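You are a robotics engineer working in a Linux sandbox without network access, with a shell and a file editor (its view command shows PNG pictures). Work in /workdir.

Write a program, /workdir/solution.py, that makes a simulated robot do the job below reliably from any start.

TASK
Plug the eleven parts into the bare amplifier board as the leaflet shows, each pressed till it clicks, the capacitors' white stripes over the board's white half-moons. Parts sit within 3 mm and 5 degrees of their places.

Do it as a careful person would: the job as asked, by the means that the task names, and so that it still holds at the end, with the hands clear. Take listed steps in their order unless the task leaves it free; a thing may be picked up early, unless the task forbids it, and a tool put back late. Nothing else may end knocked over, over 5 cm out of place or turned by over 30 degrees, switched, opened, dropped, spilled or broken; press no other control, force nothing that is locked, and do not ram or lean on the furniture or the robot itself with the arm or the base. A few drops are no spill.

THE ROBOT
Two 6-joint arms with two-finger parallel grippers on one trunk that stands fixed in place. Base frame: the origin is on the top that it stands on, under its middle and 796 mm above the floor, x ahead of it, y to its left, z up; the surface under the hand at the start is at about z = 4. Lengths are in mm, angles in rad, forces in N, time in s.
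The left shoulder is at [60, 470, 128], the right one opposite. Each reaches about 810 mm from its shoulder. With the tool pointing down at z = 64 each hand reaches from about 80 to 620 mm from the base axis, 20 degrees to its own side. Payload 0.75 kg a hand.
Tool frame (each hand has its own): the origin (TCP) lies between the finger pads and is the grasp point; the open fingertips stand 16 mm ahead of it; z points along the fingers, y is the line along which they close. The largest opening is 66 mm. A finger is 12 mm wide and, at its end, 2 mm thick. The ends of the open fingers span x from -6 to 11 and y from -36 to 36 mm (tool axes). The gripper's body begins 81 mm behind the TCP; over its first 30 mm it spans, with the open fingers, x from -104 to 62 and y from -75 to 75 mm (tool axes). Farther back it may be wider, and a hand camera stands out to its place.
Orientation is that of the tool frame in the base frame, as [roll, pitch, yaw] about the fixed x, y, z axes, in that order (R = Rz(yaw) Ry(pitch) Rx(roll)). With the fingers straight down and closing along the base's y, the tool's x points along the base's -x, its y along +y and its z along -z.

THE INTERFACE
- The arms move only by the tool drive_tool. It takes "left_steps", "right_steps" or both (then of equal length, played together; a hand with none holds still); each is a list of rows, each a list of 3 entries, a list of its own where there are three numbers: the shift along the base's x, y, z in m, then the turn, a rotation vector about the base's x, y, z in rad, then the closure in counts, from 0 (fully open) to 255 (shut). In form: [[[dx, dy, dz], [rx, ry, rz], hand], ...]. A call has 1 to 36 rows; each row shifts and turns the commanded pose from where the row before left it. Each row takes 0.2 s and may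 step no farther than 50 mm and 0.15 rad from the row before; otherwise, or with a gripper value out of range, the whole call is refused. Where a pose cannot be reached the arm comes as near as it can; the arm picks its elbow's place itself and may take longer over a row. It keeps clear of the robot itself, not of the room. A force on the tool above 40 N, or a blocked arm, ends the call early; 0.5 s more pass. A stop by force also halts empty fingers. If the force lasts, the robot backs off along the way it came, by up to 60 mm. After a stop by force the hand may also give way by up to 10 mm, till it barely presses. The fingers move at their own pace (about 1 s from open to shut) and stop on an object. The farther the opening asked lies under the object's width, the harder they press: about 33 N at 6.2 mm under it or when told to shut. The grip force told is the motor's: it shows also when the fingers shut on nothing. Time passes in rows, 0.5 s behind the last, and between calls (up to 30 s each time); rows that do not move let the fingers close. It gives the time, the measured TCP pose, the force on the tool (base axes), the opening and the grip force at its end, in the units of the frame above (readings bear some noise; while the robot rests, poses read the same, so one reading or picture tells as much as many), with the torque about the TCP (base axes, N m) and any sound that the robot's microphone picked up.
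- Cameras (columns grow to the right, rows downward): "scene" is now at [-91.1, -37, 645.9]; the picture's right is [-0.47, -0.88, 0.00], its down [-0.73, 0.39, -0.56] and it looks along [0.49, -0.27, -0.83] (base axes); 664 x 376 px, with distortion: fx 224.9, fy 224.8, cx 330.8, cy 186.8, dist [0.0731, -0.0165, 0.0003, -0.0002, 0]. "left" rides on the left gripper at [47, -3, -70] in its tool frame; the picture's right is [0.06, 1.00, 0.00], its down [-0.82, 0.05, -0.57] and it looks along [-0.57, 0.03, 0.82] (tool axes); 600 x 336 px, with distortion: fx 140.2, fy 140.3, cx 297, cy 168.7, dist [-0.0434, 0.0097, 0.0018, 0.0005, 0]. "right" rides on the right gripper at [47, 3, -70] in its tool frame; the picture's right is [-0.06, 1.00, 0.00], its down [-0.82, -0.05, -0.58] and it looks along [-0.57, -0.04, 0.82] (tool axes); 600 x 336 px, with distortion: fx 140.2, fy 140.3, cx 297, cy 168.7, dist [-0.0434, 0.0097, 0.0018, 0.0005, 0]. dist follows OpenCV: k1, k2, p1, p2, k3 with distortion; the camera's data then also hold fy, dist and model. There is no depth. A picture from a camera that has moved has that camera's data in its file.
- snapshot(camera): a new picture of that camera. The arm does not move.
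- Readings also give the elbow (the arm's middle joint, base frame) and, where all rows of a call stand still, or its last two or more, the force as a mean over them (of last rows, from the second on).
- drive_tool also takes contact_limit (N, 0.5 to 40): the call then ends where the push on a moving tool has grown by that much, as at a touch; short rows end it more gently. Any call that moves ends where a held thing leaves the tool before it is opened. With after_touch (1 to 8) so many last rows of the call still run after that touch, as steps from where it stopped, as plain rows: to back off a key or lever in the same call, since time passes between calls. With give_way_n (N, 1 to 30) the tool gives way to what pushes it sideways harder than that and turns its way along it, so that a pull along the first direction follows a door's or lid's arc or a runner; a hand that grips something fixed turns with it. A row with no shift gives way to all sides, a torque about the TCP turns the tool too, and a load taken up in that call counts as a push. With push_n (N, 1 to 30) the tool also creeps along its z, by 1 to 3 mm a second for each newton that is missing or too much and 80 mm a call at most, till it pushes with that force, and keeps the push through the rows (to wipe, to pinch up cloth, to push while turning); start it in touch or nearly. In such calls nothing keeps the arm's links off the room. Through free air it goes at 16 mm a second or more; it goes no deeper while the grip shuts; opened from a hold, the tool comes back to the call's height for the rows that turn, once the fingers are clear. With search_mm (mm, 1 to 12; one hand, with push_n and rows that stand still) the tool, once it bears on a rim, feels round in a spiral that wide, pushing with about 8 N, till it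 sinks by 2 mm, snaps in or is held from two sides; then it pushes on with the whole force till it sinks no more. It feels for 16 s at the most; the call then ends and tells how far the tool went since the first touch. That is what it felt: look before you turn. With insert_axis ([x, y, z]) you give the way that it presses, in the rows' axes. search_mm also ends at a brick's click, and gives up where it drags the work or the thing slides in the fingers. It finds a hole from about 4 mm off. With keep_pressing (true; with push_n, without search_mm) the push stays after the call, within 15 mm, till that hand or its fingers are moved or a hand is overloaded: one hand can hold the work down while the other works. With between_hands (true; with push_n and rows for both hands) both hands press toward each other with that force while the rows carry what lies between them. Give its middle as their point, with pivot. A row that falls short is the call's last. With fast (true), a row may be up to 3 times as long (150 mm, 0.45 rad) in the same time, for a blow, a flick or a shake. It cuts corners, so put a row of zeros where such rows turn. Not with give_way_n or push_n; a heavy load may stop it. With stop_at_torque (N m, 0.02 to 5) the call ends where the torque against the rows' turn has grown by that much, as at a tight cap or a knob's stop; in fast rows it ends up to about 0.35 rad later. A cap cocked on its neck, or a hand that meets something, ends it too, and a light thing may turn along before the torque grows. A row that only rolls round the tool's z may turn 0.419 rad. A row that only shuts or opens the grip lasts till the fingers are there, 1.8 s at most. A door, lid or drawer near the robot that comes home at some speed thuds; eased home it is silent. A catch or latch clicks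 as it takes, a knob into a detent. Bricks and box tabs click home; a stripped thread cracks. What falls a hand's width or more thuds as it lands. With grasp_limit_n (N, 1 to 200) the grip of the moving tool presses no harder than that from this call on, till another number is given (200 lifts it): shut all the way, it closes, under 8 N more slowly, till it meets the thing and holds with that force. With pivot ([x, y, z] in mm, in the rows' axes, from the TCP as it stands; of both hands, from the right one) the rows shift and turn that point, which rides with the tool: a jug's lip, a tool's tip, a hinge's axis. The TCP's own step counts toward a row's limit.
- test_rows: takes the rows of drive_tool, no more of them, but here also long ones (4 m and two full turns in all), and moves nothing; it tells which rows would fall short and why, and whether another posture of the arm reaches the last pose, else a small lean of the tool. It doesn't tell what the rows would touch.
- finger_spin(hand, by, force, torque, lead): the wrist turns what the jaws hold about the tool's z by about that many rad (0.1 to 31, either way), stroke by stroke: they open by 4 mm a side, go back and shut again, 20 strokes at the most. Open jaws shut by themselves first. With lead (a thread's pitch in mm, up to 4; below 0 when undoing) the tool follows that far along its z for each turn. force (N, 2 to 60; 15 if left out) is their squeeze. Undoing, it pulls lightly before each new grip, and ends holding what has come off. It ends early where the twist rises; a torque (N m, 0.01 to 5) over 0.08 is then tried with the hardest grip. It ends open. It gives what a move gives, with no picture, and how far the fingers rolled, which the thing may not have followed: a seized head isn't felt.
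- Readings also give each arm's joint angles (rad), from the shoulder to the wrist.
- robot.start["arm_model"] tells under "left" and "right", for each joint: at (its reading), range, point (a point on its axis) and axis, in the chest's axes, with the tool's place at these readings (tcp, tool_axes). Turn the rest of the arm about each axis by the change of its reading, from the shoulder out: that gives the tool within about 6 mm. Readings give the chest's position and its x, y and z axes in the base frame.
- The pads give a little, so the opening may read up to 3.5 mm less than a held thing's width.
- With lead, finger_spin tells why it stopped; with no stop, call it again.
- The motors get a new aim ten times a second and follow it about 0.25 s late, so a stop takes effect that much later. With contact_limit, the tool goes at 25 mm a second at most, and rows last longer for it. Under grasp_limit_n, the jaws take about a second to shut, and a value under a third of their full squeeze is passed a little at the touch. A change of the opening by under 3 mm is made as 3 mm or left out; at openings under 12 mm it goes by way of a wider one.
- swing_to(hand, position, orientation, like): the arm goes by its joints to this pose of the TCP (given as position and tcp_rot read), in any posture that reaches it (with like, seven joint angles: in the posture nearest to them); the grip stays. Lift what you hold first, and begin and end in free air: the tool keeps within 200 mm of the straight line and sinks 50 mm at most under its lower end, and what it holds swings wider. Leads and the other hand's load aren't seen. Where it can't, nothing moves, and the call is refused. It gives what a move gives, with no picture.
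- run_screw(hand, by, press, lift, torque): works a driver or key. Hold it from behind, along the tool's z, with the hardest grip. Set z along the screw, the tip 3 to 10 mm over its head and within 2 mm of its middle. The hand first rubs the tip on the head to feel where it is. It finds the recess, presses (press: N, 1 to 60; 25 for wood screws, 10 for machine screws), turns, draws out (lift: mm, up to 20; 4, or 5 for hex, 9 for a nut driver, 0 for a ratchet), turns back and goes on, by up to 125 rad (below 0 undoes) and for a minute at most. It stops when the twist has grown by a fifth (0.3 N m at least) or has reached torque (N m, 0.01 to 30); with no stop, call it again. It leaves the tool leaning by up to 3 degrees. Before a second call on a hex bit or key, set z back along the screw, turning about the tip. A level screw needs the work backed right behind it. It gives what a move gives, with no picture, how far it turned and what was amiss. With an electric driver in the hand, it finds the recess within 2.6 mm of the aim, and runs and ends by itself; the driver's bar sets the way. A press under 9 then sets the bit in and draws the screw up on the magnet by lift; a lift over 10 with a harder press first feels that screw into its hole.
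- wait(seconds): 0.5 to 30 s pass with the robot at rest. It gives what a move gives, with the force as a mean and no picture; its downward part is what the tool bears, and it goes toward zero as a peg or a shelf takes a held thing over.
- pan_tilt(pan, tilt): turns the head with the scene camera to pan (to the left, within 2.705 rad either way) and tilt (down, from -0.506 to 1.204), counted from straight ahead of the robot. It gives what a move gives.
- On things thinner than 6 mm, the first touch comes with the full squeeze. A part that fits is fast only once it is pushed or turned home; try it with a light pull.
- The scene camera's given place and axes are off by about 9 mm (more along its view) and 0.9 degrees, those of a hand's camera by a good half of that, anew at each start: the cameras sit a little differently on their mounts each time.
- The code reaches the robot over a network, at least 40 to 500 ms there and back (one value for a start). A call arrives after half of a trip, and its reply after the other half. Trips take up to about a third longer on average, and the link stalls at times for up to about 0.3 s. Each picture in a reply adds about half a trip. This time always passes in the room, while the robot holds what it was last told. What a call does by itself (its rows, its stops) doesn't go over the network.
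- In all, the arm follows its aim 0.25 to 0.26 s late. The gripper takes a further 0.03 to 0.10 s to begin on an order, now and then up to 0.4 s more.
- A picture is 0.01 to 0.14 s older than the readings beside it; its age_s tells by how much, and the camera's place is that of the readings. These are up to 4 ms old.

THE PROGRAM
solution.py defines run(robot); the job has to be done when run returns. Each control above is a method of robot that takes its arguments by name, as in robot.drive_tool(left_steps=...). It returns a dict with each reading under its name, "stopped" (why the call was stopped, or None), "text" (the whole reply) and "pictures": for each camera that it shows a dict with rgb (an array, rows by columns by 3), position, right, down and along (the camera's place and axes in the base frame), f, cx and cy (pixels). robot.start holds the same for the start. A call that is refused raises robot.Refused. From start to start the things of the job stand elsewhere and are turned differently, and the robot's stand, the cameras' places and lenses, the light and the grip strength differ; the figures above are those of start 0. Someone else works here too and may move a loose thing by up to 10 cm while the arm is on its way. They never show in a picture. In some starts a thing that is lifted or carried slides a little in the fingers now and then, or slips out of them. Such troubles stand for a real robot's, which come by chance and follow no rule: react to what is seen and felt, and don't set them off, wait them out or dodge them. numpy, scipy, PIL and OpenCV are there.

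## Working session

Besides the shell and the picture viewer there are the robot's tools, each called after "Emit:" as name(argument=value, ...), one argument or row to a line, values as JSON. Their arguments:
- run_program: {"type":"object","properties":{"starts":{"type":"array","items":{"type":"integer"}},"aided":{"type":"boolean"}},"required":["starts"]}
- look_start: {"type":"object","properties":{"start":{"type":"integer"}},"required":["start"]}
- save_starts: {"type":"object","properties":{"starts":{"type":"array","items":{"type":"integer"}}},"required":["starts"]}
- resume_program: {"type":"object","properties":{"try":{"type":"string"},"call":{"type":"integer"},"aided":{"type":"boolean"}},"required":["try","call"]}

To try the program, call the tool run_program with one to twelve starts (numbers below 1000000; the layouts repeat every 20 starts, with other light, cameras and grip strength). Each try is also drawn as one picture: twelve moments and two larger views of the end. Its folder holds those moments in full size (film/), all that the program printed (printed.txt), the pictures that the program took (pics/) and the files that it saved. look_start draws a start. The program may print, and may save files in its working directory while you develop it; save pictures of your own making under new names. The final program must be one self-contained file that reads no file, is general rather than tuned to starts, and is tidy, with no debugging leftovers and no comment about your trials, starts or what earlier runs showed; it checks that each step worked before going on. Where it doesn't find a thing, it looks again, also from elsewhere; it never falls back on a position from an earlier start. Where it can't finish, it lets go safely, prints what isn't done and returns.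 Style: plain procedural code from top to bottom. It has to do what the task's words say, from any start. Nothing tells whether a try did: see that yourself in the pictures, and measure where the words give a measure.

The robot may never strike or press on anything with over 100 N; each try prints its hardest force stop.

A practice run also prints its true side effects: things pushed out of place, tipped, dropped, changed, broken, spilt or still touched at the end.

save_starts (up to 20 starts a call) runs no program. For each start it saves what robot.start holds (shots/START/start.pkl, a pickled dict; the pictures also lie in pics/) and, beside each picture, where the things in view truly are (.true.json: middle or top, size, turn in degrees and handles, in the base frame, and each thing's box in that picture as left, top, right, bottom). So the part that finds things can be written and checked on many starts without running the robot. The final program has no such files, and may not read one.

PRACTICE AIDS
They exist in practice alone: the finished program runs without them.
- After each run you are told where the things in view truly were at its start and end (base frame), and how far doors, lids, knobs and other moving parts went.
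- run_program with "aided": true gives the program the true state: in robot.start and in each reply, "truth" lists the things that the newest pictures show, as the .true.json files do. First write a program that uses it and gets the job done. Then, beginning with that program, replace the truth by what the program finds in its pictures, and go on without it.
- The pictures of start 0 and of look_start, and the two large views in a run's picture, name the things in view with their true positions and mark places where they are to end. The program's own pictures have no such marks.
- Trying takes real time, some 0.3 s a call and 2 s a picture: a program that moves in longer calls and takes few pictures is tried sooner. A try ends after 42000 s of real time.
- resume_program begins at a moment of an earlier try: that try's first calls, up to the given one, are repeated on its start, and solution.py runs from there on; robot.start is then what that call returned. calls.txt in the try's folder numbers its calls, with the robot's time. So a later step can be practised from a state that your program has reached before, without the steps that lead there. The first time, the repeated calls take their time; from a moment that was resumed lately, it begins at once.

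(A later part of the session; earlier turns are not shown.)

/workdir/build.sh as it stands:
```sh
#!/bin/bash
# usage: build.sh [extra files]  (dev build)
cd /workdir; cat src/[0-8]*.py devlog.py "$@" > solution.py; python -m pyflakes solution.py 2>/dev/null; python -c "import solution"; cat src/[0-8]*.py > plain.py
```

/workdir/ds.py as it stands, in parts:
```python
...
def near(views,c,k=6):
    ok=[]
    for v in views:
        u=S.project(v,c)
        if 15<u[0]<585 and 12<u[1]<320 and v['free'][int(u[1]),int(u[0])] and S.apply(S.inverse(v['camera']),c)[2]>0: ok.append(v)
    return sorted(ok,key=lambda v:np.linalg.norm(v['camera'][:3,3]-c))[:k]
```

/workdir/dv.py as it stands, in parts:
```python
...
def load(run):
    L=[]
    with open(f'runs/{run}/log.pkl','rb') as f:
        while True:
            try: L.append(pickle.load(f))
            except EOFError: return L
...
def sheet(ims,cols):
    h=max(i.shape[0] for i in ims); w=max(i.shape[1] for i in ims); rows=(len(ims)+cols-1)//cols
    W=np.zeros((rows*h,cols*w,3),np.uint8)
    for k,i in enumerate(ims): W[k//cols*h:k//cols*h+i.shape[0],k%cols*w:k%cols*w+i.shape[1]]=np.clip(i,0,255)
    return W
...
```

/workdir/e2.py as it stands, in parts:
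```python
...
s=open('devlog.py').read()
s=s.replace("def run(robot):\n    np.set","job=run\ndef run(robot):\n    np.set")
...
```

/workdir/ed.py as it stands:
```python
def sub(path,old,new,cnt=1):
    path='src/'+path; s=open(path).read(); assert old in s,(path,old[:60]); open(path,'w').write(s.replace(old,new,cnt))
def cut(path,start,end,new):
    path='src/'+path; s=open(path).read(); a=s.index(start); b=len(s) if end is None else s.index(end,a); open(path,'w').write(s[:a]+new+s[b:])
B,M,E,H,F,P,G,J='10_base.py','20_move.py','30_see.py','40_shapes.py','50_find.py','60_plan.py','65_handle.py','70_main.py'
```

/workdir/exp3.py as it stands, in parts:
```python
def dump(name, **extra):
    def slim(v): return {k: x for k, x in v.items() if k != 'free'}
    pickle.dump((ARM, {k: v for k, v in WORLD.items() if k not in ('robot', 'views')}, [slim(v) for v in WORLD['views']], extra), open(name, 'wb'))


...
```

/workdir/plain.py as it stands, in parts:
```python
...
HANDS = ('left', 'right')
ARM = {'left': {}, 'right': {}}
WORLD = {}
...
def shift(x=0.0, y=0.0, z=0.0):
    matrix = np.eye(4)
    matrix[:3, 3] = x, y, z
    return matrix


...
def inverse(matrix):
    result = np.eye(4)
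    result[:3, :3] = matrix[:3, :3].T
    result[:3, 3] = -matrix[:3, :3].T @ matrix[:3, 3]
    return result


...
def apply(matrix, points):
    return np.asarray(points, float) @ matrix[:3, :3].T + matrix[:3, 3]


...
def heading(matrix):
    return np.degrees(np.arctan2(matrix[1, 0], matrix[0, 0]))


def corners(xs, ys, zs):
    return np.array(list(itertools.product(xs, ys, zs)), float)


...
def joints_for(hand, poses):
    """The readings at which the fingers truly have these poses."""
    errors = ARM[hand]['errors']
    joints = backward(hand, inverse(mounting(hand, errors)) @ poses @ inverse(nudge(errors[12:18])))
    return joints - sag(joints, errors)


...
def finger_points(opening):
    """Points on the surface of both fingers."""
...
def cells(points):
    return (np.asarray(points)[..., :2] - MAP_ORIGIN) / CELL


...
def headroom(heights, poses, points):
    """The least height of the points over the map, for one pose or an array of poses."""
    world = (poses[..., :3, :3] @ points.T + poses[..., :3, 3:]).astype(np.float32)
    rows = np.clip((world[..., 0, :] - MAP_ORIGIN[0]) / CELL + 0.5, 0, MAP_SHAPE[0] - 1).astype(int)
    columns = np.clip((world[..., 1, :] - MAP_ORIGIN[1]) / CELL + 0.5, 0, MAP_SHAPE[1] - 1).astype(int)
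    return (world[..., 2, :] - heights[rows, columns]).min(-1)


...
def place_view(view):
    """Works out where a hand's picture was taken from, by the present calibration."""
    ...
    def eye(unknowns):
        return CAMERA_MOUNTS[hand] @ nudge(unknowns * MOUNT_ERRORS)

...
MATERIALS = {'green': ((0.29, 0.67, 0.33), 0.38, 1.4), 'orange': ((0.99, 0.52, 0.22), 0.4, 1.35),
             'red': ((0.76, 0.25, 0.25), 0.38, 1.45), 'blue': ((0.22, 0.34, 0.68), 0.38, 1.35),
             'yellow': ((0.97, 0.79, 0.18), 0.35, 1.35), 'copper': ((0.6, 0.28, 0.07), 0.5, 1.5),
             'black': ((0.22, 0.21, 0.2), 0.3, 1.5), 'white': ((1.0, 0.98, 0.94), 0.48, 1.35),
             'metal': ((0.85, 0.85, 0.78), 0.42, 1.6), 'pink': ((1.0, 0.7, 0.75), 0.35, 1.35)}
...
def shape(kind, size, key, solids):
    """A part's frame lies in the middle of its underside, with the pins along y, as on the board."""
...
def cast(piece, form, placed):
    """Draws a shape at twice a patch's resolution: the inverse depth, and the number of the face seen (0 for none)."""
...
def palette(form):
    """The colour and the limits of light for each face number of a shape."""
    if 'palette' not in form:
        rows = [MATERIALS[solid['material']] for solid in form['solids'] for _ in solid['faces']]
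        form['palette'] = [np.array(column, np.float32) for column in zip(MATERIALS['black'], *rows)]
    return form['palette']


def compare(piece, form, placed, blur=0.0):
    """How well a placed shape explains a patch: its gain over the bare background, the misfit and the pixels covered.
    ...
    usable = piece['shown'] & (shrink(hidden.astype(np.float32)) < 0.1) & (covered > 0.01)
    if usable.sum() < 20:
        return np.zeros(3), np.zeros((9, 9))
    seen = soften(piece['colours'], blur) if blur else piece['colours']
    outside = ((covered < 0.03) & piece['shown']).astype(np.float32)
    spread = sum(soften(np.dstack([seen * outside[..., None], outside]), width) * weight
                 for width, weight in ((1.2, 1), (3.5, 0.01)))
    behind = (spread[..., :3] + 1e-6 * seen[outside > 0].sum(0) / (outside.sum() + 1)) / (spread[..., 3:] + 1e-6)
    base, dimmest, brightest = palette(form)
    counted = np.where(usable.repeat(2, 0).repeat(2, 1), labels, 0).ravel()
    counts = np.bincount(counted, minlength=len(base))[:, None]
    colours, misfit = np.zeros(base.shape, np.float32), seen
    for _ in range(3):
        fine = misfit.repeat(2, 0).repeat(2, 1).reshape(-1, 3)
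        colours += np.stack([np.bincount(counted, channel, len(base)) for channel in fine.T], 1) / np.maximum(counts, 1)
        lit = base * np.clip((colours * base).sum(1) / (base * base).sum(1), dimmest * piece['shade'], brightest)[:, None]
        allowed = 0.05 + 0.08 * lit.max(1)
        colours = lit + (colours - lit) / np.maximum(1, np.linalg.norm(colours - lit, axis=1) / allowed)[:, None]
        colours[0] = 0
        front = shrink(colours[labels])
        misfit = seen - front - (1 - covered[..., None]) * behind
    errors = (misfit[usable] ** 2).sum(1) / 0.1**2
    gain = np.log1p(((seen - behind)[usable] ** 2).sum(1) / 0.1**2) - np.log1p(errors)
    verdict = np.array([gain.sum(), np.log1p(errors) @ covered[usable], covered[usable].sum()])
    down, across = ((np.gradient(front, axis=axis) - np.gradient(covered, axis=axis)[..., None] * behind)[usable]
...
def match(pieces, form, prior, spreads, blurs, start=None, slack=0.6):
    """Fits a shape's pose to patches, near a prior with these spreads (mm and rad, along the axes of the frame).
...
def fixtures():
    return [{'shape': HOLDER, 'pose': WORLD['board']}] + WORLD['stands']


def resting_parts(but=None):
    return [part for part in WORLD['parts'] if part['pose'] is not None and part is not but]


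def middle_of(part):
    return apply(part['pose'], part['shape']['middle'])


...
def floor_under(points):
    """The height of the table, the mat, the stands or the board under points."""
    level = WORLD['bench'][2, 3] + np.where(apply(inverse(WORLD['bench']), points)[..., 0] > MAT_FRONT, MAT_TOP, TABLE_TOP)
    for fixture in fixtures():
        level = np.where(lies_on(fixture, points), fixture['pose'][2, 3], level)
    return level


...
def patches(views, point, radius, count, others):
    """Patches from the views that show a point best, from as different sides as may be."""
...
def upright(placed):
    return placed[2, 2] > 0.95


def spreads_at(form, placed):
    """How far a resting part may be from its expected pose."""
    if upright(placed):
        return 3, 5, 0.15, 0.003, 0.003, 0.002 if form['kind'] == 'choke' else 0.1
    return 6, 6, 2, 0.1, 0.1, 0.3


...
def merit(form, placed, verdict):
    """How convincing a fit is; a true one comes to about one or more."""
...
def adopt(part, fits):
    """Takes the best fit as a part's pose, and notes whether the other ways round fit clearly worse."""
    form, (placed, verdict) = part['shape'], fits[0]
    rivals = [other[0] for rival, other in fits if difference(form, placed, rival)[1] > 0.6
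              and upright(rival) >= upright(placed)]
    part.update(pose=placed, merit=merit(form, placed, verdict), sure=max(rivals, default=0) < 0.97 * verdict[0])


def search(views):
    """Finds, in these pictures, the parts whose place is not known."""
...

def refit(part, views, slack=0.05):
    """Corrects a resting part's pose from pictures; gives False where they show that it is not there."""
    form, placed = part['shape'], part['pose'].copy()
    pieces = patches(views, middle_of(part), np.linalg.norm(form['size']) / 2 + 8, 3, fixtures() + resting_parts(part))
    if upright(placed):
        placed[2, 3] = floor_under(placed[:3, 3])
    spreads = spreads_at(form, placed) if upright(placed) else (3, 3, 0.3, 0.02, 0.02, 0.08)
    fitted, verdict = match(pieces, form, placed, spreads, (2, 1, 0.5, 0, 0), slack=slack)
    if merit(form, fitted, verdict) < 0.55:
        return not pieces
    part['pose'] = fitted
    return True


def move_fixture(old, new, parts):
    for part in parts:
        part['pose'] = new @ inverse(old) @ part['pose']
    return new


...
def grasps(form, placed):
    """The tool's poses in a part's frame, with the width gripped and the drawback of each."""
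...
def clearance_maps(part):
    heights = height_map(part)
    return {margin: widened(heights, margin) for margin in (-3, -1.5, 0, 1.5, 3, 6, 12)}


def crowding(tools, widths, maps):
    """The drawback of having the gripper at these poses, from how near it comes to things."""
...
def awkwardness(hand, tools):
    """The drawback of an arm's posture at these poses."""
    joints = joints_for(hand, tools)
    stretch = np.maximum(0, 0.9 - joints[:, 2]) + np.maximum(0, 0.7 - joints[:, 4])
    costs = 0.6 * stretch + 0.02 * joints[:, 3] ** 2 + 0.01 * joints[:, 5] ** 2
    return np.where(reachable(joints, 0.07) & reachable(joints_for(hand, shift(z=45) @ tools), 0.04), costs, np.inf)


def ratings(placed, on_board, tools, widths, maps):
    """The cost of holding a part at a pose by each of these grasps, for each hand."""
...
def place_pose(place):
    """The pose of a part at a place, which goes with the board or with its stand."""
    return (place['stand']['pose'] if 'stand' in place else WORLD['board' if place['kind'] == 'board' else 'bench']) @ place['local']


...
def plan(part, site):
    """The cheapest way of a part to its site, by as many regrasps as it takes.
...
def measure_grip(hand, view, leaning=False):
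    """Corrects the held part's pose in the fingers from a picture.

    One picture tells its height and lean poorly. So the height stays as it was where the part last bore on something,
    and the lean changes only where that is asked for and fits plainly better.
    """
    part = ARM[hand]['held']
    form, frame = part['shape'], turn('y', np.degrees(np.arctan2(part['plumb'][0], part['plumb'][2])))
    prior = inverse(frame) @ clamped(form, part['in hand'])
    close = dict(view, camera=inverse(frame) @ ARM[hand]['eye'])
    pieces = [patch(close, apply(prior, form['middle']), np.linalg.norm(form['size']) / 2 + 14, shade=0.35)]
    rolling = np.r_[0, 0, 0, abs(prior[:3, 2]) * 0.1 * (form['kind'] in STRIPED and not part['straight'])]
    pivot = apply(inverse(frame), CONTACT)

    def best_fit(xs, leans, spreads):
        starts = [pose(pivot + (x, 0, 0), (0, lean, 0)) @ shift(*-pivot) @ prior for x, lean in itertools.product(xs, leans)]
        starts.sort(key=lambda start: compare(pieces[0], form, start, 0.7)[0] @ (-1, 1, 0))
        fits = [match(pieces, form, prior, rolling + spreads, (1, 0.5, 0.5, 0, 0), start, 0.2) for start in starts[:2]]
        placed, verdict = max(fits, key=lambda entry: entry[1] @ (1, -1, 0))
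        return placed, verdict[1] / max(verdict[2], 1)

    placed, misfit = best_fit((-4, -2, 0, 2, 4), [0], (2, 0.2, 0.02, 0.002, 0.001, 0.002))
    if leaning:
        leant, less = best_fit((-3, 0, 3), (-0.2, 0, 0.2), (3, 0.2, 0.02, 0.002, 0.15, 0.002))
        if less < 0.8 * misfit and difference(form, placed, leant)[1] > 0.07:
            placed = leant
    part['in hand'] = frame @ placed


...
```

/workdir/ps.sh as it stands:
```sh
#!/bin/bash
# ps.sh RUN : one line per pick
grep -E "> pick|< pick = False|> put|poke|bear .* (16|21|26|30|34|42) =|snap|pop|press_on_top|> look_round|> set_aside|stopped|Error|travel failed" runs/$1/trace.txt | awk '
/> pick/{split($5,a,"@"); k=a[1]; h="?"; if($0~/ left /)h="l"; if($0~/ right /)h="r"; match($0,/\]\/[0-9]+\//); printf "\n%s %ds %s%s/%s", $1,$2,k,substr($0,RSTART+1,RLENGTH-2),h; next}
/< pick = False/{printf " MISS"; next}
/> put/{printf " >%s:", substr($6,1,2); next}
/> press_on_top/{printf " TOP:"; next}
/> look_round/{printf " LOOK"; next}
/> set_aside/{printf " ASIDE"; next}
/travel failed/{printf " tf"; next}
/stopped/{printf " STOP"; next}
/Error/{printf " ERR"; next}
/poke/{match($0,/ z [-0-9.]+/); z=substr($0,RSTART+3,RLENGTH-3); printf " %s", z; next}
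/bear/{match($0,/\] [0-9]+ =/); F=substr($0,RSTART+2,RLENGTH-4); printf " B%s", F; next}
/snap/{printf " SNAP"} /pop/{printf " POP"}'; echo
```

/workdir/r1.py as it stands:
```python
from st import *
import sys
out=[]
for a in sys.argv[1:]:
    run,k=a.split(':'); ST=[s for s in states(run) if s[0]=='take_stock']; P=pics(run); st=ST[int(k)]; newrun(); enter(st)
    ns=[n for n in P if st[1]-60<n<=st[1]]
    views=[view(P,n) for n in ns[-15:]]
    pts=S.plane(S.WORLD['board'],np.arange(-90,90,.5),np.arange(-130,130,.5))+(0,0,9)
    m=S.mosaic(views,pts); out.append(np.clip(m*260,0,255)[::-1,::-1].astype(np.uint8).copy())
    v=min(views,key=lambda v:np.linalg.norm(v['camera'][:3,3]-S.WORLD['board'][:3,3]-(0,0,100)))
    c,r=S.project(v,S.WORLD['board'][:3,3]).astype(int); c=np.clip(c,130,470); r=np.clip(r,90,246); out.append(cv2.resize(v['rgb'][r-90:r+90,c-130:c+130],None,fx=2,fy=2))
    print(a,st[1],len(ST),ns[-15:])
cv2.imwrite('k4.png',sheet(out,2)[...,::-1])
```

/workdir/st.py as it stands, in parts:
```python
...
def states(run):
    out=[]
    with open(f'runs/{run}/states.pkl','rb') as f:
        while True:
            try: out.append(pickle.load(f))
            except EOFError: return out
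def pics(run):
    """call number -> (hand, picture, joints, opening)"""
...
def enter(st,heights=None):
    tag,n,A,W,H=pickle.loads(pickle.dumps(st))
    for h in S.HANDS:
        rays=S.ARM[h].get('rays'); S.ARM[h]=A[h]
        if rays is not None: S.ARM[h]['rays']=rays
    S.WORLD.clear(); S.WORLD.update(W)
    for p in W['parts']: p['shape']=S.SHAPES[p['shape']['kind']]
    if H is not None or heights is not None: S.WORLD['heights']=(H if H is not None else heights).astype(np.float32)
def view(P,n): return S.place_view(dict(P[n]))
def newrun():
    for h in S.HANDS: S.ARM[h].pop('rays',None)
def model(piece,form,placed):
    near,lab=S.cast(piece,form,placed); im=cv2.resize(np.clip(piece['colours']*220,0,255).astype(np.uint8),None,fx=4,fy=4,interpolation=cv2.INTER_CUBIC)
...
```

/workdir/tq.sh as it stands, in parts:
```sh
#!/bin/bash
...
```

```bash
cd /workdir && ./tq.sh 014_start111 308 412 "plan|> put|inspect|> pick" | head -14; ./tq.sh 014_start111 505 550 "plan|> put|inspect|pick|refit|poke|grip|open" | head -30; for r in 110 114; do echo == $r; ./ps.sh 014_start$r | sed 's/ B1[06]//g' | grep -A1 blue | cut -c1-200; grep -E "plan blue|inspect blue" runs/014_start$r/trace.txt | cut -c1-140 | head -7; done
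```

```text
308 inspect blue @T[432.3 77.9 9.9]/91/12 = None blue @T[432.3 77.9 9.9]/91/12 merit 1.20
308 plan blue @T[432.3 77.9 9.9]/91/12 6 = plan(6.72 left w28) 
308 > pick blue @T[432.3 77.9 9.9]/91/12 left T[-2.2 -14.5 8]/90/152 28.00
319 > put left grooveT[328.5 46.8 22.8]/90/1
339 inspect blue @T[328.3 46.6 21.8]/89/2 = None blue @T[328.3 46.6 21.8]/89/2 merit 1.02
339 plan blue @T[328.3 46.6 21.8]/89/2 6 = plan(4.10 left w13) 
339 > pick blue @T[328.3 46.6 21.8]/89/2 left T[-0.9 -13.7 6.6]/90/86 13.00
348 > put left grooveT[323 158.3 22.8]/89/-177
364 inspect blue @T[324.9 157.1 21.2]/89/-177 = None blue @T[324.9 157.1 21.2]/89/-177 merit 1.11
364 plan blue @T[324.9 157.1 21.2]/89/-177 6 = plan(4.17 left w13) 
364 > pick blue @T[324.9 157.1 21.2]/89/-177 left T[2.4 -13.5 13.4]/89/100 13.00
373 > put left grooveT[324.5 158.5 22.8]/89/-178
389 inspect blue @T[325.2 159.6 21.2]/89/-177 = None blue @T[325.2 159.6 21.2]/89/-177 merit 1.05
389 plan blue @T[325.2 159.6 21.2]/89/-177 6 = plan(4.18 left w13) 
508 inspect blue @T[323.2 157.9 21.4]/90/-176 = None blue @T[323.2 157.9 21.4]/90/-176 merit 1.09
508 plan blue @T[323.2 157.9 21.4]/90/-176 6 = plan(3.97 right w13) 
508 > pick blue @T[323.2 157.9 21.4]/90/-176 right T[-0.3 -12.6 16.1]/135/88 13.00
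510 open 19.00 op 19.1
512 refit True [-1.5 2.6 0.4] [1.7 0.5 -0.5]TR d[5.9 -2.1 1.6] yaw 89 (2) tilt 90/92 g1.59 m0.44
514 refit True [0.2 0.9 0.1] [-0.4 0.4 0.2]TR d[5.7 -2.9 1.4] yaw 89 (2) tilt 90/92 g1.50 m0.34
516 open 0 op 11.6
517 < pick 
518 grip [-1.3 -0.1 1.4] [-0.4 0 0.3] op 11.6 g1.76 m0.34 TR d[6.5 -5.4 2.2] yaw 87 (0) tilt 90/92
518 > put right slotT[339.3 -358.9 16.5]/0/-179
520 grip [-0.2 0 0.2] [0.3 0 -0.3] op 11.6 g2.14 m0.53 TR d[-6.5 3.2 5.7] yaw -17 (74) tilt 2/0
523 poke [5.87 0.1 0] z 1.1 F1
526 poke [-5.32 0.12 0] z 1.2 F1
528 grip [-1.6 0.1 -1.7] [-2.7 0 2.5] op 11.6 g1.41 m0.89 TR d[-7.2 0.3 0.9] yaw -13 (75) tilt 2/0
530 poke [0.57 0.78 -0.01] z 0.1 F4
533 open 23.80 op 23.8
535 refit True [0.2 -0.3 0] [0 0 -8.1]TR d[-6.6 0.8 0.7] yaw -4 (80) tilt 0/0 g1.65 m0.33
535 plan blue @T[335.5 -361.4 16.4]/0/173 6 = plan(1.05 right w13) 
535 > pick blue @T[335.5 -361.4 16.4]/0/173 right T[0 3.4 22]/180/-90 13.00
536 open 29.00 op 28.7
539 refit False [0 0 0] [0 0 0]TR d[-6.6 0.8 0.7] yaw -4 (80) tilt 0/0 g1.05 m0.26
540 < pick = False 
550 inspect blue @T[335.4 -361.4 16.4]/0/175 = None blue @T[335.4 -361.4 16.4]/0/175 merit 0.93
550 plan blue @T[335.4 -361.4 16.4]/0/175 6 = plan(1.07 right w13) 
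550 > pick blue @T[335.4 -361.4 16.4]/0/175 right T[0 -3.4 22]/180/89 13.00
== 110
395  862.9   - inspect blue @T[424.1   6.9   9.8]/88/81 = None blue @T[424.1   6.9   9.8]/88/81 merit 1.04
395  862.9   - plan blue @T[424.1   6.9   9.8]/88/81 6 = plan(inf left w13) 
430  934.2   - plan blue @T[423.9   7.4  10. ]/89/84 6 = plan(inf left w13) 
465 1009.0   - plan blue @T[423.8   7.8  10.1]/89/86 6 = plan(inf left w13) 
564 1209.1   - plan blue @T[423.8   7.8  10.1]/89/86 6 = plan(inf left w13) 
598 1277.0   - plan blue @T[423.7   7.9  10.1]/89/85 6 = plan(inf left w13) 
633 1351.6   - plan blue @T[423.8   7.9  10.2]/89/85 6 = plan(inf left w13) 
== 114
```

```bash
cd /workdir && cat > q1.py <<'E'
from st import *
import sys
run=sys.argv[1]; ST=states(run); H=[s for s in ST if s[0]=='fill' and s[1]<=int(sys.argv[2])][-1][4]
st=[s for s in ST if s[1]>=int(sys.argv[2])][0]; newrun(); enter(st,H); print(st[0],st[1])
part=[p for p in S.WORLD['parts'] if p['shape']['kind'].startswith(sys.argv[3]) and not p['fast']][-1]
print(part['pose'][:3],S.WORLD['leaflet'][:3,3],S.WORLD['board'][:3,3],[s['pose'][:3,3] for s in S.WORLD['stands']])
maps=S.clearance_maps(part); tools,widths,dr=S.grasps(part['shape'],part['pose']); T=part['pose']@tools
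lean=np.degrees(np.arccos(np.clip(-T[:,2,2],-1,1))); ok=(lean<54)&(abs(T[:,2,1])<.42)
for h in S.HANDS:
    a=ok&np.isfinite(S.awkwardness(h,T)); b=a&(S.headroom(maps[3],T,S.BODY_POINTS)>3)
    f=np.array([S.headroom(maps[-3],T[i],S.finger_points(widths[i]+6)) for i in np.flatnonzero(b)]); print(h,ok.sum(),a.sum(),b.sum(),np.sort(f)[-5:])
    for i in np.flatnonzero(b)[np.argsort(-f)[:3]]: print('  z',T[i,:3,2],'y',T[i,:3,1],widths[i],[S.headroom(maps[m],T[i],S.finger_points(widths[i]+6)).round(1) for m in (-3,-1.5,0,1.5)])
r,c=S.cells(S.middle_of(part)).astype(int); print(maps[0][r+14:r-12:-2,c+16:c-17:-2].round(0).astype(int))
E
python q1.py 014_start110 430 blue; grep -A3 "take_stock" runs/014_start114/trace.txt | grep -c .; python r1.py 014_start114:1 014_start110:1 >/dev/null; sed -n 5,17p runs/014_start114/trace.txt | cut -c1-100
```

```text
take_stock 430
[[  0.03   0.04  -1.   424.12]
 [  0.22   0.98   0.04   6.85]
 [  0.98  -0.22   0.02   9.85]] [435.03 -30.97   3.6 ] [ 353.74 -102.15   24.87] [array([351.74,  91.71,  15.83]), array([ 353.19, -301.77,   15.8 ])]
left 1878 915 72 [-7.71 -7.61 -7.47 -7.44 -6.28]
  z [ 0.24 -0.01 -0.97] y [-0.04 -1.   -0.  ] 13.0 [np.float32(-6.3), np.float32(-9.5), np.float32(-13.0), np.float32(-18.3)]
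  z [ 0.48 -0.02 -0.88] y [ 0.04  1.   -0.  ] 13.0 [np.float32(-7.4), np.float32(-11.3), np.float32(-14.4), np.float32(-19.1)]
  z [ 0.24 -0.01 -0.97] y [-0.04 -1.   -0.  ] 13.0 [np.float32(-7.5), np.float32(-11.3), np.float32(-15.8), np.float32(-18.5)]
right 1878 842 54 [-7.71 -7.61 -7.47 -7.44 -6.28]
  z [ 0.24 -0.01 -0.97] y [-0.04 -1.   -0.  ] 13.0 [np.float32(-6.3), np.float32(-9.5), np.float32(-13.0), np.float32(-18.3)]
  z [ 0.48 -0.02 -0.88] y [ 0.04  1.   -0.  ] 13.0 [np.float32(-7.4), np.float32(-11.3), np.float32(-14.4), np.float32(-19.1)]
  z [ 0.24 -0.01 -0.97] y [-0.04 -1.   -0.  ] 13.0 [np.float32(-7.5), np.float32(-11.3), np.float32(-15.8), np.float32(-18.5)]
[[ 4  4  4  4  4  4  4  4  4  4  4  4  4  4  4  4  4]
 [ 4  4  4  4  4  4  4  4  4  4  4  4  4  4  4  4  4]
 [ 4  4  4  4  4  4  4  4  4  4  4  4  4  4  4  4  4]
 [ 4  4  4  4  4  4  4  4  4  4  4  4  4  4  4  4  4]
 [ 4  4  4  4  4  4  4  4  4  4  4  4  4  4  4  4  4]
 [ 4  4  4  4  4  4  4  4  4  4  4  4  4  4  4  4  4]
 [ 4  4  4  4  4  4  4  4  4  4  4  4  4  4  4  4  4]
 [16 16 16 16  4  4  4  4  4  4  4  4 25 25 25 25 25]
 [16 16 16 16  4  4  4  4  4  4  4  4 25 25 25 25 25]
 [16 16 16 16 16  4  4  4  4  4  4  4 25 25 25 25 25]
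 [16 16 16 16 16  4  4  4  4  4  4  4 25 25 25 25 25]
 [16 16 16 16 16  4  4  4  4  4  4  4 25 25 25 25 25]
 [16 16 16 16 16  4  4  4  4  4  4  4 25 25 25 25 25]]
34
 73  130.1  - take_stock [31] = None 
           termi@T[323.8  49.4  16. ]/0/0 1.30
           termi@T[ 327.6 -327.1   16.1]/0/0 1.23
           relay@T[ 326.9 -275.1   16.1]/0/0 1.29
           relay@T[323.7 149.8  15.9]/0/0 1.10
           trans@T[383.5 149.8  16.1]/0/0 1.23
           film @T[324.1  99.3  16. ]/0/0 1.12
           choke@T[ 387.1 -300.4   16.3]/0/0 1.53
           blue @None? 0.00
           tall @T[384.1  50.2  15.9]/0/4 1.20
           tall @T[ 386.9 -250.4   16.2]/0/-178 1.26
           coole@T[ 387.6 -350.3   16.3]/0/0 1.22
 73  130.1  > fill 0
```

```bash
cd /workdir && cat > q2.py <<'E'
from st import *
import glob
for d in sorted(glob.glob('runs/014_*')):
    ST=states(d[5:]); L=[]
    for s in ST:
        W=s[3]
        if 'leaflet' in W and s[0] in('fill','look_round'):
            T=S.inverse(W['bench'])@W['leaflet']; e=(round(T[0,3]),round(S.heading(T)))
            if not L or L[-1]!=e: L.append(e)
    print(d[-3:],L,end='; ')
E
python q2.py; cat > q3.py <<'E'
from st import *
out=[]
for run,pt in (('014_start110',(424,7,10)),('014_start114',(387,16,10))):
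    ST=[s for s in states(run) if s[0]=='take_stock']; P=pics(run); st=ST[0]; newrun(); enter(st); pt=np.array(pt,float)
    views=[view(P,n) for n in P if n<=st[1]]
    ps=S.patches(views,pt,50,5,[])
    out+=[cv2.resize(np.clip(p['colours']*230,0,255).astype(np.uint8),(260,260),interpolation=cv2.INTER_CUBIC) for p in ps]
cv2.imwrite('k4.png',sheet(out,5)[...,::-1])
E
python q3.py
```

```text
100 [(82, 0)]; 103 [(80, 0), (78, -2)]; 104 [(82, 0)]; 105 [(82, 0)]; 109 [(82, 0)]; 110 [(82, 0)]; 111 [(76, 2)]; 114 [(82, 0), (84, 0), (82, 0), (84, 0)]; 115 [(82, 0), (86, 0)]; 116 [(82, 0)]; 118 [(78, 0)]; 119 [(82, 0)]; 
```

View /workdir/k4.png

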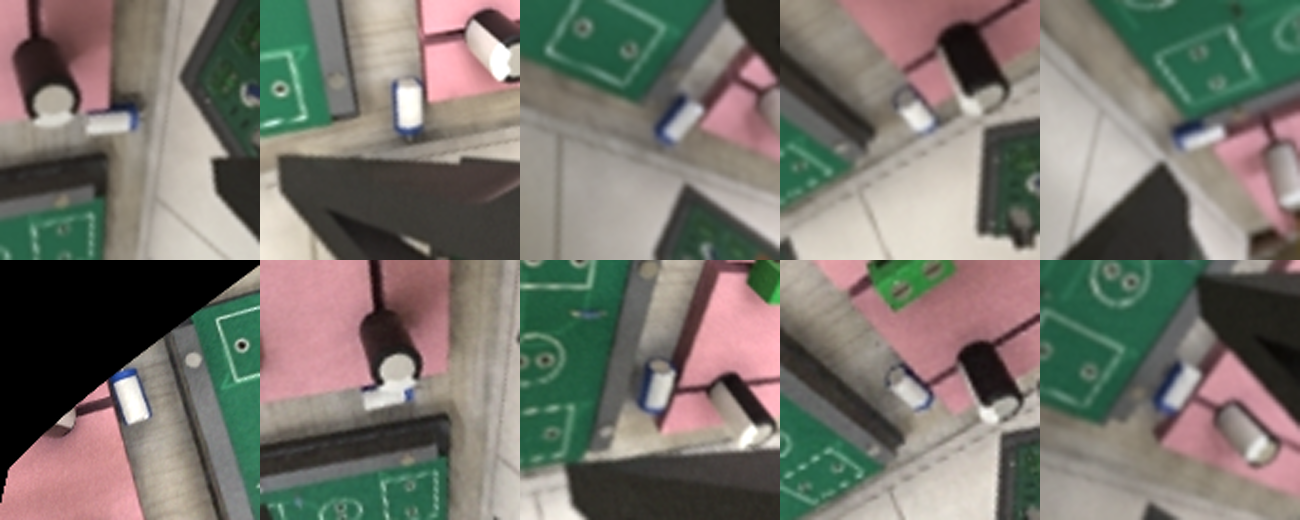

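```bash
cd /workdir && for r in 104 105 109 116 119 100; do echo == $r; ./ps.sh 014_start$r | sed 's/ B[0-9]*//g' | grep -E "(blue|film|tall)/(8|9|17)|MISS|LOOK|ASIDE|STOP" | cut -c1-120; grep -E "plan (blue|film)" runs/014_start$r/trace.txt | sed -E 's/ +/ /g' | awk '{printf "%s ", $0}' | sed -E 's/[0-9]+ [0-9.]+ - plan //g; s/ [0-9] = plan//g' | cut -c1-260; echo; done; ./tq.sh 014_start115 463 640 "plan|> put|inspect|pick|refit|grip|open|miss|stopp" | cut -c1-110 | head -44
```

```text
== 104
247 476s film/92/r MISS
269 536s film/90/r MISS
292 599s film/91/l MISS
312 653s film/91/l MISS
332 700s film/91/r MISS
355 761s film/91/l >ta:
383 825s film/89/l >sl: 3.9 -0.0
463 970s blue/89/l >gr:
489 1035s blue/91/r MISS
502 1083s blue/91/l >gr:
527 1142s blue/91/r MISS
539 1182s blue/91/l >gr:
562 1229s blue/91/r MISS
573 1269s blue/91/l >sl: 3.0 2.7 0.1
602 1329s blue/0/r MISS
617 1366s blue/0/r >bo: 4.7 5.4 STOP TOP: SNAP
737 1594s tall/0/r >bo: 5.2 4.6 TOP: SNAP STOP
784 1673s tall/0/r MISS
film @T[337.5 3.8 10.3]/92/-31?(5.28 right w25)  film @T[341.2 6.8 9.8]/90/-44?(4.94 right w25)  film @T[343.7 6.6 10.4]/91/5?(5.00 left w25)  film @T[346.8 6.6 10.5]/91/-24?(5.14 left w25)  film @T[350.1 6.8 10.5]/91/-17?(6.24 right w25)  film @T[351.5 4.1 10

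== 105
256 542s blue/89/r >gr:
284 623s blue/90/r >sl: 3.1 3.0 0.0
311 677s blue/0/r MISS
404 883s tall/0/r MISS
440 979s tall/90/l >sl: 3.5 3.4 0.1
film @T[322.6 100.5 16.1]/0/1(1.48 right w12)  blue @T[376.6 17.5 9.6]/89/-96(6.58 right w28)  blue @T[ 327.6 -354. 22.3]/90/0(3.43 right w13)  blue @T[ 324.2 -289.3 16.4]/0/-177(1.05 right w13)  blue @T[ 323.8 -288.7 16.4]/0/-178(1.07 right w13)  

== 109
316 631s choke/0/r MISS
326 653s choke/0/r >bo: 5.9 1.5 TOP: SNAP LOOK
400 801s blue/90/l >gr:
423 854s blue/91/r >sl: 2.0 2.3 2.5
454 915s blue/0/r MISS LOOK
film @T[323.3 98.8 15.9]/0/0(1.48 right w12)  blue @T[367.9 12.3 9.9]/90/82(5.92 left w28)  blue @T[323.4 153.5 21.5]/91/-179(4.05 right w13)  blue @T[ 308. -369.9 16.1]/0/178(1.04 right w13)  blue @T[ 308. -369.6 16.1]/0/-179(1.07 right w13)  

== 116
176 370s film/179/r >ta:
205 452s film/90/l >sl: 4.0 0.1
287 627s blue/94/l >gr:
310 686s blue/92/r >sl: 1.2 1.5 >sl: 0.7 3.1 >bo: -1.8 -1.8 >sl: 0.9 0.9 2.2
410 893s coole/0/r MISS
493 1070s tall/0/r >bo: 4.8 4.4 STOP TOP: SNAP
film @T[265.2 39.8 18.5]/179/168(4.74 right w23)  film @T[ 181.4 -225. 5.6]/90/-93?(3.12 left w23)  film @T[320.8 38.5 16.1]/0/0(1.11 right w12)  blue @T[357.9 12.6 10.7]/94/94(6.32 left w28)  blue @T[322.3 149. 22. ]/92/179(4.12 right w13)  blue @T[ 376.4 -32

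== 119
269 556s blue/90/r >gr:
297 639s blue/88/r >sl: 4.3 1.9
322 688s blue/0/r MISS
379 822s coole/0/r MISS
436 949s tall/0/r MISS
447 975s tall/0/r MISS
film @T[321.7 93.6 15.9]/0/0(1.43 right w12)  blue @T[350.2 -5.4 10.2]/90/-11(4.81 right w13)  blue @T[ 305.4 -356.3 21.8]/88/-1(3.37 right w13)  blue @T[ 303.3 -363.9 16.1]/0/-179(1.04 right w13)  blue @T[ 303.4 -363.3 15.9]/0/-179(1.07 right w13)  

== 100
236 490s film/179/l >ta:
258 545s film/90/r >sl: 5.3 0.4
356 734s blue/91/l MISS
364 761s blue/90/r MISS
377 801s blue/91/l >gr:
401 862s blue/90/r >sl: 1.6 2.1 0.8
430 917s blue/0/r MISS
467 997s coole/0/r MISS
559 1183s tall/0/r MISS
film @T[263. 66.1 17.6]/179/-114(4.94 left w12)  film @T[ 189.5 -209.5 9.8]/90/0(2.96 right w12)  film @T[ 325.5 -319. 15.5]/0/-1(1.01 right w23)  blue @T[424.2 54.2 9.3]/91/-155(6.93 left w28)  blue @T[424.3 53.9 9. ]/90/-155(7.58 right w28)  blue @T[424.4 54

463 plan tall @T[397.5 0.4 12.6]/90/-79 10 = plan(10.33 right w18) 
463 > pick tall @T[397.5 0.4 12.6]/90/-79 right T[-10.8 -5.5 23.9]/59/27 18.00
464 open 24.00 op 24.4
467 refit True [-0.1 -0.1 0.2] [-5 -0.3 -1.4]TR d[-1.8 0.8 2.2] yaw -87 (-79) tilt 90/91 g2.72 m0.63
469 refit True [0.4 0.6 0.8] [-0.9 0.6 -0.4]TR d[-2.2 0.3 1.6] yaw -86 (-79) tilt 90/92 g2.12 m0.57
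470 miss [0.7 2.7 5.2]
471 miss [3.1 1 8]
472 miss [0.2 3.4 10.6]
473 miss [0.3 5.4 10.3]
474 < pick = False 
483 inspect tall @T[397.3 -0.1 11.4]/91/-80 = None tall @T[397.3 -0.1 11.4]/91/-80 merit 1.04
483 plan tall @T[397.3 -0.1 11.4]/91/-80 10 = plan(10.12 right w18) 
483 > pick tall @T[397.3 -0.1 11.4]/91/-80 right T[-3.5 -11.6 23.9]/59/73 18.00
485 open 24.00 op 24.4
487 refit True [0.2 0.8 0] [1.7 -0.3 -0.2]TR d[-2.9 0.6 3.6] yaw -89 (-80) tilt 90/91 g2.94 m0.46
489 refit True [0.6 0.3 0.3] [1.9 1 0.7]TR d[-3.5 0.2 3.5] yaw -89 (-80) tilt 90/92 g2.08 m0.66
490 miss [2.6 0.3 6.6]
491 miss [0.7 2.7 9.6]
492 miss [4.9 -0.4 10]
493 miss [0.4 4.4 11.7]
494 < pick = False 
505 inspect tall @T[396.6 -0.1 11.6]/89/-75 = None tall @T[396.6 -0.1 11.6]/89/-75 merit 0.96
505 plan tall @T[396.6 -0.1 11.6]/89/-75 10 = plan(inf left w18) 
539 refit tall @T[397.2 0.4 12]/90/-79 [15] 0.60 [0.5 0.5 0.3] [-2.8 0.3 -2.5]TR d[-2.1 -1.1 1.3] yaw -88 (-78
539 plan tall @T[397.2 0.4 12]/90/-79 10 = plan(7.24 left w18) 
539 > pick tall @T[397.2 0.4 12]/90/-79 left T[-10.6 -6.4 20.6]/75/-148 18.00
540 open 24.00 op 23.8
542 refit True [-1 -1.2 -0.2] [-2.4 -1.2 1.1]TR d[-1 -0.2 1.4] yaw 90 (-78) tilt 90/90 g2.96 m0.81
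544 refit True [0.1 -0.4 0.1] [-2.4 -1.1 0]TR d[-1.2 0.2 1.2] yaw 89 (-78) tilt 90/89 g2.61 m0.92
545 miss [0.8 -0.2 0.1]
546 open 0 op 16.5
547 < pick 
548 grip [-0.3 -0.1 -0.1] [-2 0 -0.4] op 16.5 g1.87 m1.48 TR d[-1.4 0.5 1.9] yaw 89 (-78) tilt 90/89
548 > put left grooveT[325 153.6 25.3]/89/179
552 grip [-0.2 0.2 0] [1.7 0 0.4] op 16.5 g1.93 m0.77 TR d[-4.5 -2.1 1.7] yaw -89 (-179) tilt 91/90
554 miss [0.5 -0.4 -2]
556 open 28.70 op 28.4
579 inspect tall @None = None tall @None merit 1.36
614 plan tall @T[322.9 152.2 24.5]/91/179 10 = plan(3.17 right w18) 
614 > pick tall @T[322.9 152.2 24.5]/91/179 right T[-4.1 -11.9 16.1]/135/71 18.00
616 open 34.00 op 33.7
618 refit True [-0.4 1.5 0.8] [1.8 0.4 -0.8]TR d[-1.7 -2.8 0.8] yaw -89 (179) tilt 90/93 g1.57 m0.87
620 refit False [0 0 0] [0 0 0]TR d[-1.7 -2.8 0.8] yaw -89 (179) tilt 90/93 g1.22 m0.75
621 < pick = False 
```

```bash
cd /workdir
cat > q4.py <<'E'
from st import *
import sys,time
run=sys.argv[1]; ST=states(run); H=[s for s in ST if s[0]=='fill' and s[1]<=int(sys.argv[2])][-1][4]
st=[s for s in ST if s[1]>=int(sys.argv[2]) and s[0]=='pick'][0]; newrun(); enter(st,H); print(st[0],st[1])
part=[p for p in S.WORLD['parts'] if p['shape']['kind'].startswith(sys.argv[3]) and not p['fast'] and p['pose'] is not None][-1]
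site=[i for i,s in enumerate(S.SITES) if s[0]==part['shape']['kind']][-1]
t=time.time(); w=S.plan(part,site); print(w['cost'],w['hand'],time.time()-t)
maps=S.clearance_maps(part); tools,widths,dr=S.grasps(part['shape'],part['pose'])
def show(T,h,g,board): 
    X=(T@tools[g])[None]; j=S.joints_for(S.HANDS[h],X)[0]
    return '%s z%s j%s awk %.2f crowd %.2f'%(S.HANDS[h],X[0,:3,2].round(1),j.round(1),S.awkwardness(S.HANDS[h],X)[0],S.crowding(X,widths[g:g+1],maps)[0])
tab=np.array([S.ratings(S.place_pose(p),p['kind']=='board',tools,widths,maps) for p in w['places']]); rem=np.array([p['remaining'] for p in w['places']])
T=part['pose']; here=S.ratings(T,False,tools,widths,maps)
for k in ('slot','groove','table'):
    m=np.array([p['kind']==k for p in w['places']])
    if m.any(): print(k,[(here+dr+tab[m]+rem[m,None,None])[:,h].min().round(2) for h in (0,1)])
for _ in range(4):
    tot=here+dr+tab+rem[:,None,None]; p,h,g=np.unravel_index(np.argmin(tot),tot.shape); P=w['places'][p]; T2=S.place_pose(P)
    print('%.2f dr %.2f pick'%(tot.min(),dr[g]),show(T,h,g,0),'\n      ->',P['kind'],T2[:3,3].round(0),show(T2,h,g,0)); T=T2; here=tab[p]
    if P['kind']=='board': break
E
python q4.py 014_start111 364 blue; ./tq.sh 014_start104 489 502 "plan|pick|refit|open|miss|fail" | cut -c1-110
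```

```text
pick 364
4.172542354311588 left 4.769428253173828
slot [np.float64(6.95), np.float64(5.32)]
groove [np.float64(4.17), np.float64(5.49)]
4.17 dr 0.04 pick left z[ 0. -0. -1.] j[-0.9  0.4  1.7 -0.   1.   0.7] awk 0.00 crowd 0.10 
      -> groove [324. 158.  23.] left z[-0. -0. -1.] j[-0.9  0.4  1.7 -0.   1.   0.7] awk 0.00 crowd 0.00
2.92 dr 0.12 pick right z[-0.   0.7 -0.7] j[ 1.   0.8  1.1  0.7  0.7 -0.9] awk 0.04 crowd 0.10 
      -> slot [ 339. -359.   16.] right z[ 0.1 -0.7 -0.7] j[ 0.8  0.3  2.  -0.7  1.4 -0.5] awk 0.01 crowd 0.00
1.05 dr 0.01 pick right z[ 0. -0. -1.] j[ 0.4  0.   2.2 -0.   1.   1.8] awk 0.03 crowd 0.00 
      -> board [ 364. -135.   26.] right z[-0.  0. -1.] j[ 0.8  0.4  1.6 -0.   1.2 -0.8] awk 0.01 crowd 0.00
489 plan blue @T[323.8 152.5 21.8]/91/179 6 = plan(4.09 right w13) 
489 > pick blue @T[323.8 152.5 21.8]/91/179 right T[-3.6 -12.1 16.1]/135/73 13.00
491 open 19.00 op 18.4
493 refit False [0 0 0] [0 0 0]TR d[-2.8 -1.2 0.7] yaw -88 (-179) tilt 90/91 g0.54 m1.04
494 < pick = False 
502 plan blue @T[323.9 152.5 21.9]/91/179 6 = plan(4.34 left w13) 
502 > pick blue @T[323.9 152.5 21.9]/91/179 left T[-3.6 -13.2 13.4]/89/74 13.00
```

```bash
cd /workdir && cat > mk_cases.py <<'E'
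from st import *
import glob,re,sys
R,Gp=[],[]
for d in sorted(glob.glob('runs/%s_*'%sys.argv[1])):
    run=d[5:]; ST=states(run); P=pics(run); L={}
    for l in open(d+'/trace.txt'):
        m=re.match(r'\s*(\d+)\s+[\d.]+\s+- (refit|measure_grip) (.*)',l)
        if m: L.setdefault((m[2],int(m[1])),[]).append(m[3])
    for st in ST:
        k=(st[0],st[1])
        if k in L and len(L[k])==1 and st[1] in P:
            l=L[k][0]; t=re.search(r'TR d\[(.*?)\] yaw (\S+)',l); tr=np.array(t[1].split()+[t[2]],float) if t else None
            if st[0]=='refit' and '[view]' in l:
                pos=np.array(re.search(r'@T\[(.*?)\]',l)[1].split(),float)
                i=int(np.argmin([np.linalg.norm(p['pose'][:3,3]-pos) if p['pose'] is not None else 1e9 for p in st[3]['parts']]))
                R.append((run[-3:],st,P[st[1]],i,'= True' in l,tr))
            if st[0]=='measure_grip':
                dd=np.array(re.search(r'None \[(.*?)\]',l)[1].split(),float); Gp.append((run[-3:],st,P[st[1]],dd,tr))
pickle.dump(R,open('refits.pkl','wb')); pickle.dump(Gp,open('grips.pkl','wb')); print(len(R),len(Gp))
E
python mk_cases.py 014; cat > q5.py <<'E'
from st import *
R=pickle.load(open('refits.pkl','rb')); out=[]; last=None
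_m=S.match
def m(*a,**k):
    global F; F=(a[0],)+_m(*a,**k); return F[1:]
S.match=m
for s,st,p,i,ok,tr in R:
    if ok: continue
    newrun(); enter(st); part=S.WORLD['parts'][i]; v=S.place_view(dict(p)); S.refit(part,[v]); ps,T,ver=F
    if not ps: continue
    im,o=model(ps[0],part['shape'],T); o=cv2.resize(o,(190,190)); cv2.putText(o,'%s:%d g%.1f m%.1f'%(s,st[1],*(ver[:2]/ver[2])),(1,12),0,.45,(255,0,0),1); out.append(o)
cv2.imwrite('k4.png',sheet(out,7)[...,::-1]); print(len(out))
E
python q5.py
```

```text
435 546
25
```

View /workdir/k4.png

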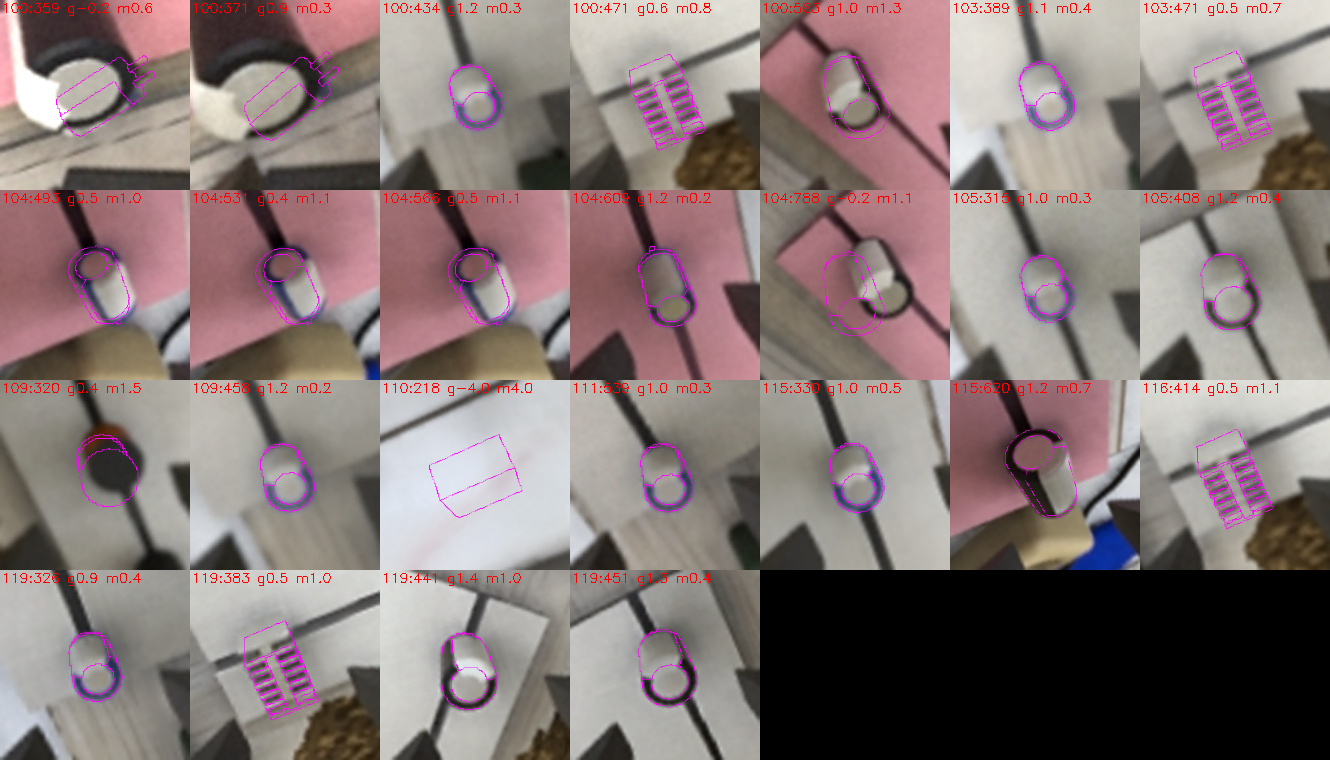

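```bash
cd /workdir && cat > p5.py <<'E'
from ed import *
sub(H,"""    if 'palette' not in form:
        rows = [MATERIALS[solid['material']] for solid in form['solids'] for _ in solid['faces']]
        form['palette'] = [np.array(column, np.float32) for column in zip(MATERIALS['black'], *rows)]""","""    if 'palette' not in form:
        names = ['black'] + [solid['material'] for solid in form['solids'] for _ in solid['faces']]
        rows = [(*MATERIALS[name], 0.17 if name == 'metal' else 0.05) for name in names]
        form['palette'] = [np.array(column, np.float32) for column in zip(*rows)]""")
sub(H,'"""The colour and the limits of light for each face number of a shape."""','"""The colour, the limits of light and the leeway in colour for each face number of a shape. Metal mirrors what is near."""')
sub(H,"base, dimmest, brightest = palette(form)","base, dimmest, brightest, leeway = palette(form)")
sub(H,"allowed = 0.05 + 0.08","allowed = leeway + 0.08")
open('src/'+H,'a').write('''

def best_match(pieces, form, prior, spreads, starts, slack):
    """Matches a shape from the prior and from the likeliest of other starts, whose fit has to be plainly better."""
    starts = sorted(starts, key=lambda start: sum(compare(piece, form, start, 0.7)[0] @ (-1, 1, 0) for piece in pieces))
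    fits = [match(pieces, form, prior, spreads, (1, 0.5, 0.5, 0, 0), start, slack) for start in [prior] + starts[:2]]
    scores = np.array([(verdict[0] - 2 * verdict[1]) / max(verdict[2], 100) for _, verdict in fits])
    return fits[np.argmax(scores + np.eye(len(fits))[0] * 0.12)]
''')
cut(F,"def refit(","def move_fixture(",'''def rested(form, placed):
    """A part's pose with its height put right: on the floor if it stands, else at least not in it."""
    depth = floor_under(apply(placed, form['middle'])) - apply(placed, form['body'])[:, 2].min()
    return shift(z=depth if upright(placed) else np.clip(depth, 0, 2)) @ placed


def refit(part, views, slack=0.05):
    """Corrects a resting part's pose from pictures; gives False where they show that it is not there."""
    form, placed = part['shape'], rested(part['shape'], part['pose'])
    pieces = patches(views, middle_of(part), np.linalg.norm(form['size']) / 2 + 13, 3, fixtures() + resting_parts(part))
    if sum(compare(piece, form, placed)[0][2] for piece in pieces) <= sum((cast(piece, form, placed)[1] > 0).sum() for piece in pieces) / 12:
        return True
    spreads = spreads_at(form, placed) if upright(placed) else (3, 3, 0.3, 0.02, 0.02, 0.08)
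    starts = [shift(*step) @ placed for step in corners((-8, -4, 0, 4, 8), (-8, -4, 0, 4, 8), [0]) if step.any()]
    fitted, verdict = best_match(pieces, form, placed, spreads, starts, slack)
    if merit(form, fitted, verdict) < 0.55 and verdict[0] < 1.6 * verdict[1] + 0.1 * verdict[2]:
        return False
    part['pose'] = rested(form, fitted)
    return True


''')
sub(F,"    part.update(pose=placed, merit=","    part.update(pose=rested(form, placed), merit=")
cut(G,"        starts.sort(key=lambda start: compare(pieces[0]","        return placed, verdict[1] / max","        placed, verdict = best_match(pieces, form, prior, rolling + spreads, starts, 0.2)\n")
sub(G,"best_fit((-4, -2, 0, 2, 4), [0]","best_fit((-4, -2, 2, 4), [0]")
E
python p5.py; ./build.sh; cat > q6.py <<'E'
from st import *
import time
R=pickle.load(open('refits.pkl','rb')); out=[]; last=None; t=time.time(); n=0; D=[]
_m=S.best_match
def m(*a,**k):
    global F; F=(a[0],)+_m(*a,**k); return F[1:]
S.best_match=m
for k,(s,st,p,i,ok,tr) in enumerate(R):
    if ok and k%3: continue
    if s!=last: newrun()
    last=s; enter(st); part=S.WORLD['parts'][i]; v=S.place_view(dict(p)); T0=part['pose'].copy(); F=None; r=S.refit(part,[v]); n+=1
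    if F is None: print('hidden',s,st[1],ok); continue
    ps,T,ver=F; d=np.linalg.norm(T[:3,3]-T0[:3,3])
    if not r or d>3.5 or (not ok and d>2):
        im,o=model(ps[0],part['shape'],T); o=cv2.resize(o,(170,170)); cv2.putText(o,'%s:%d %d%d g%.1f m%.1f'%(s,st[1],ok,r,*(ver[:2]/ver[2])),(1,12),0,.42,(255,0,0),1); out.append(o)
cv2.imwrite('k4.png',sheet(out[:24],8)[...,::-1]); print(len(out),n,(time.time()-t)/n)
E
python q6.py; cat > q7.py <<'E'
from st import *
import time
Gp=pickle.load(open('grips.pkl','rb')); last=None; E={}
for k,(s,st,p,dd,tr) in enumerate(Gp):
    if s!=last: newrun()
    last=s; enter(st); h=p['hand']; part=S.ARM[h]['held']
    if k%2 and part['shape']['kind']!='cooler': continue
    v=S.place_view(dict(p)); T0=part['in hand'].copy(); S.measure_grip(h,v); d=(part['in hand']-T0)[:3,3]
    if np.linalg.norm(d-dd)>.8: print(s,st[1],part['shape']['kind'],'old',dd,'new',d,'TR',tr)
E
python q7.py
```

```text
hidden 100 359 False
hidden 100 371 False
hidden 116 316 True
13 165 0.2891417980194092
103 515 cooler old [-3.9 -0.   0. ] new [-0.48  0.01  0.  ] TR [ 0.2 -3.7 -0.  -0. ]
111 691 tall capacitor old [ 1.6 -0.1 -0.2] new [ 0.58 -0.06  0.  ] TR [-0.4  4.7  8.7 -8. ]
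116 360 blue capacitor old [ 2.5  0.1 -1.4] new [-0.04  0.06  0.04] TR [ 0.8 -1.3  4.8  0. ]
```

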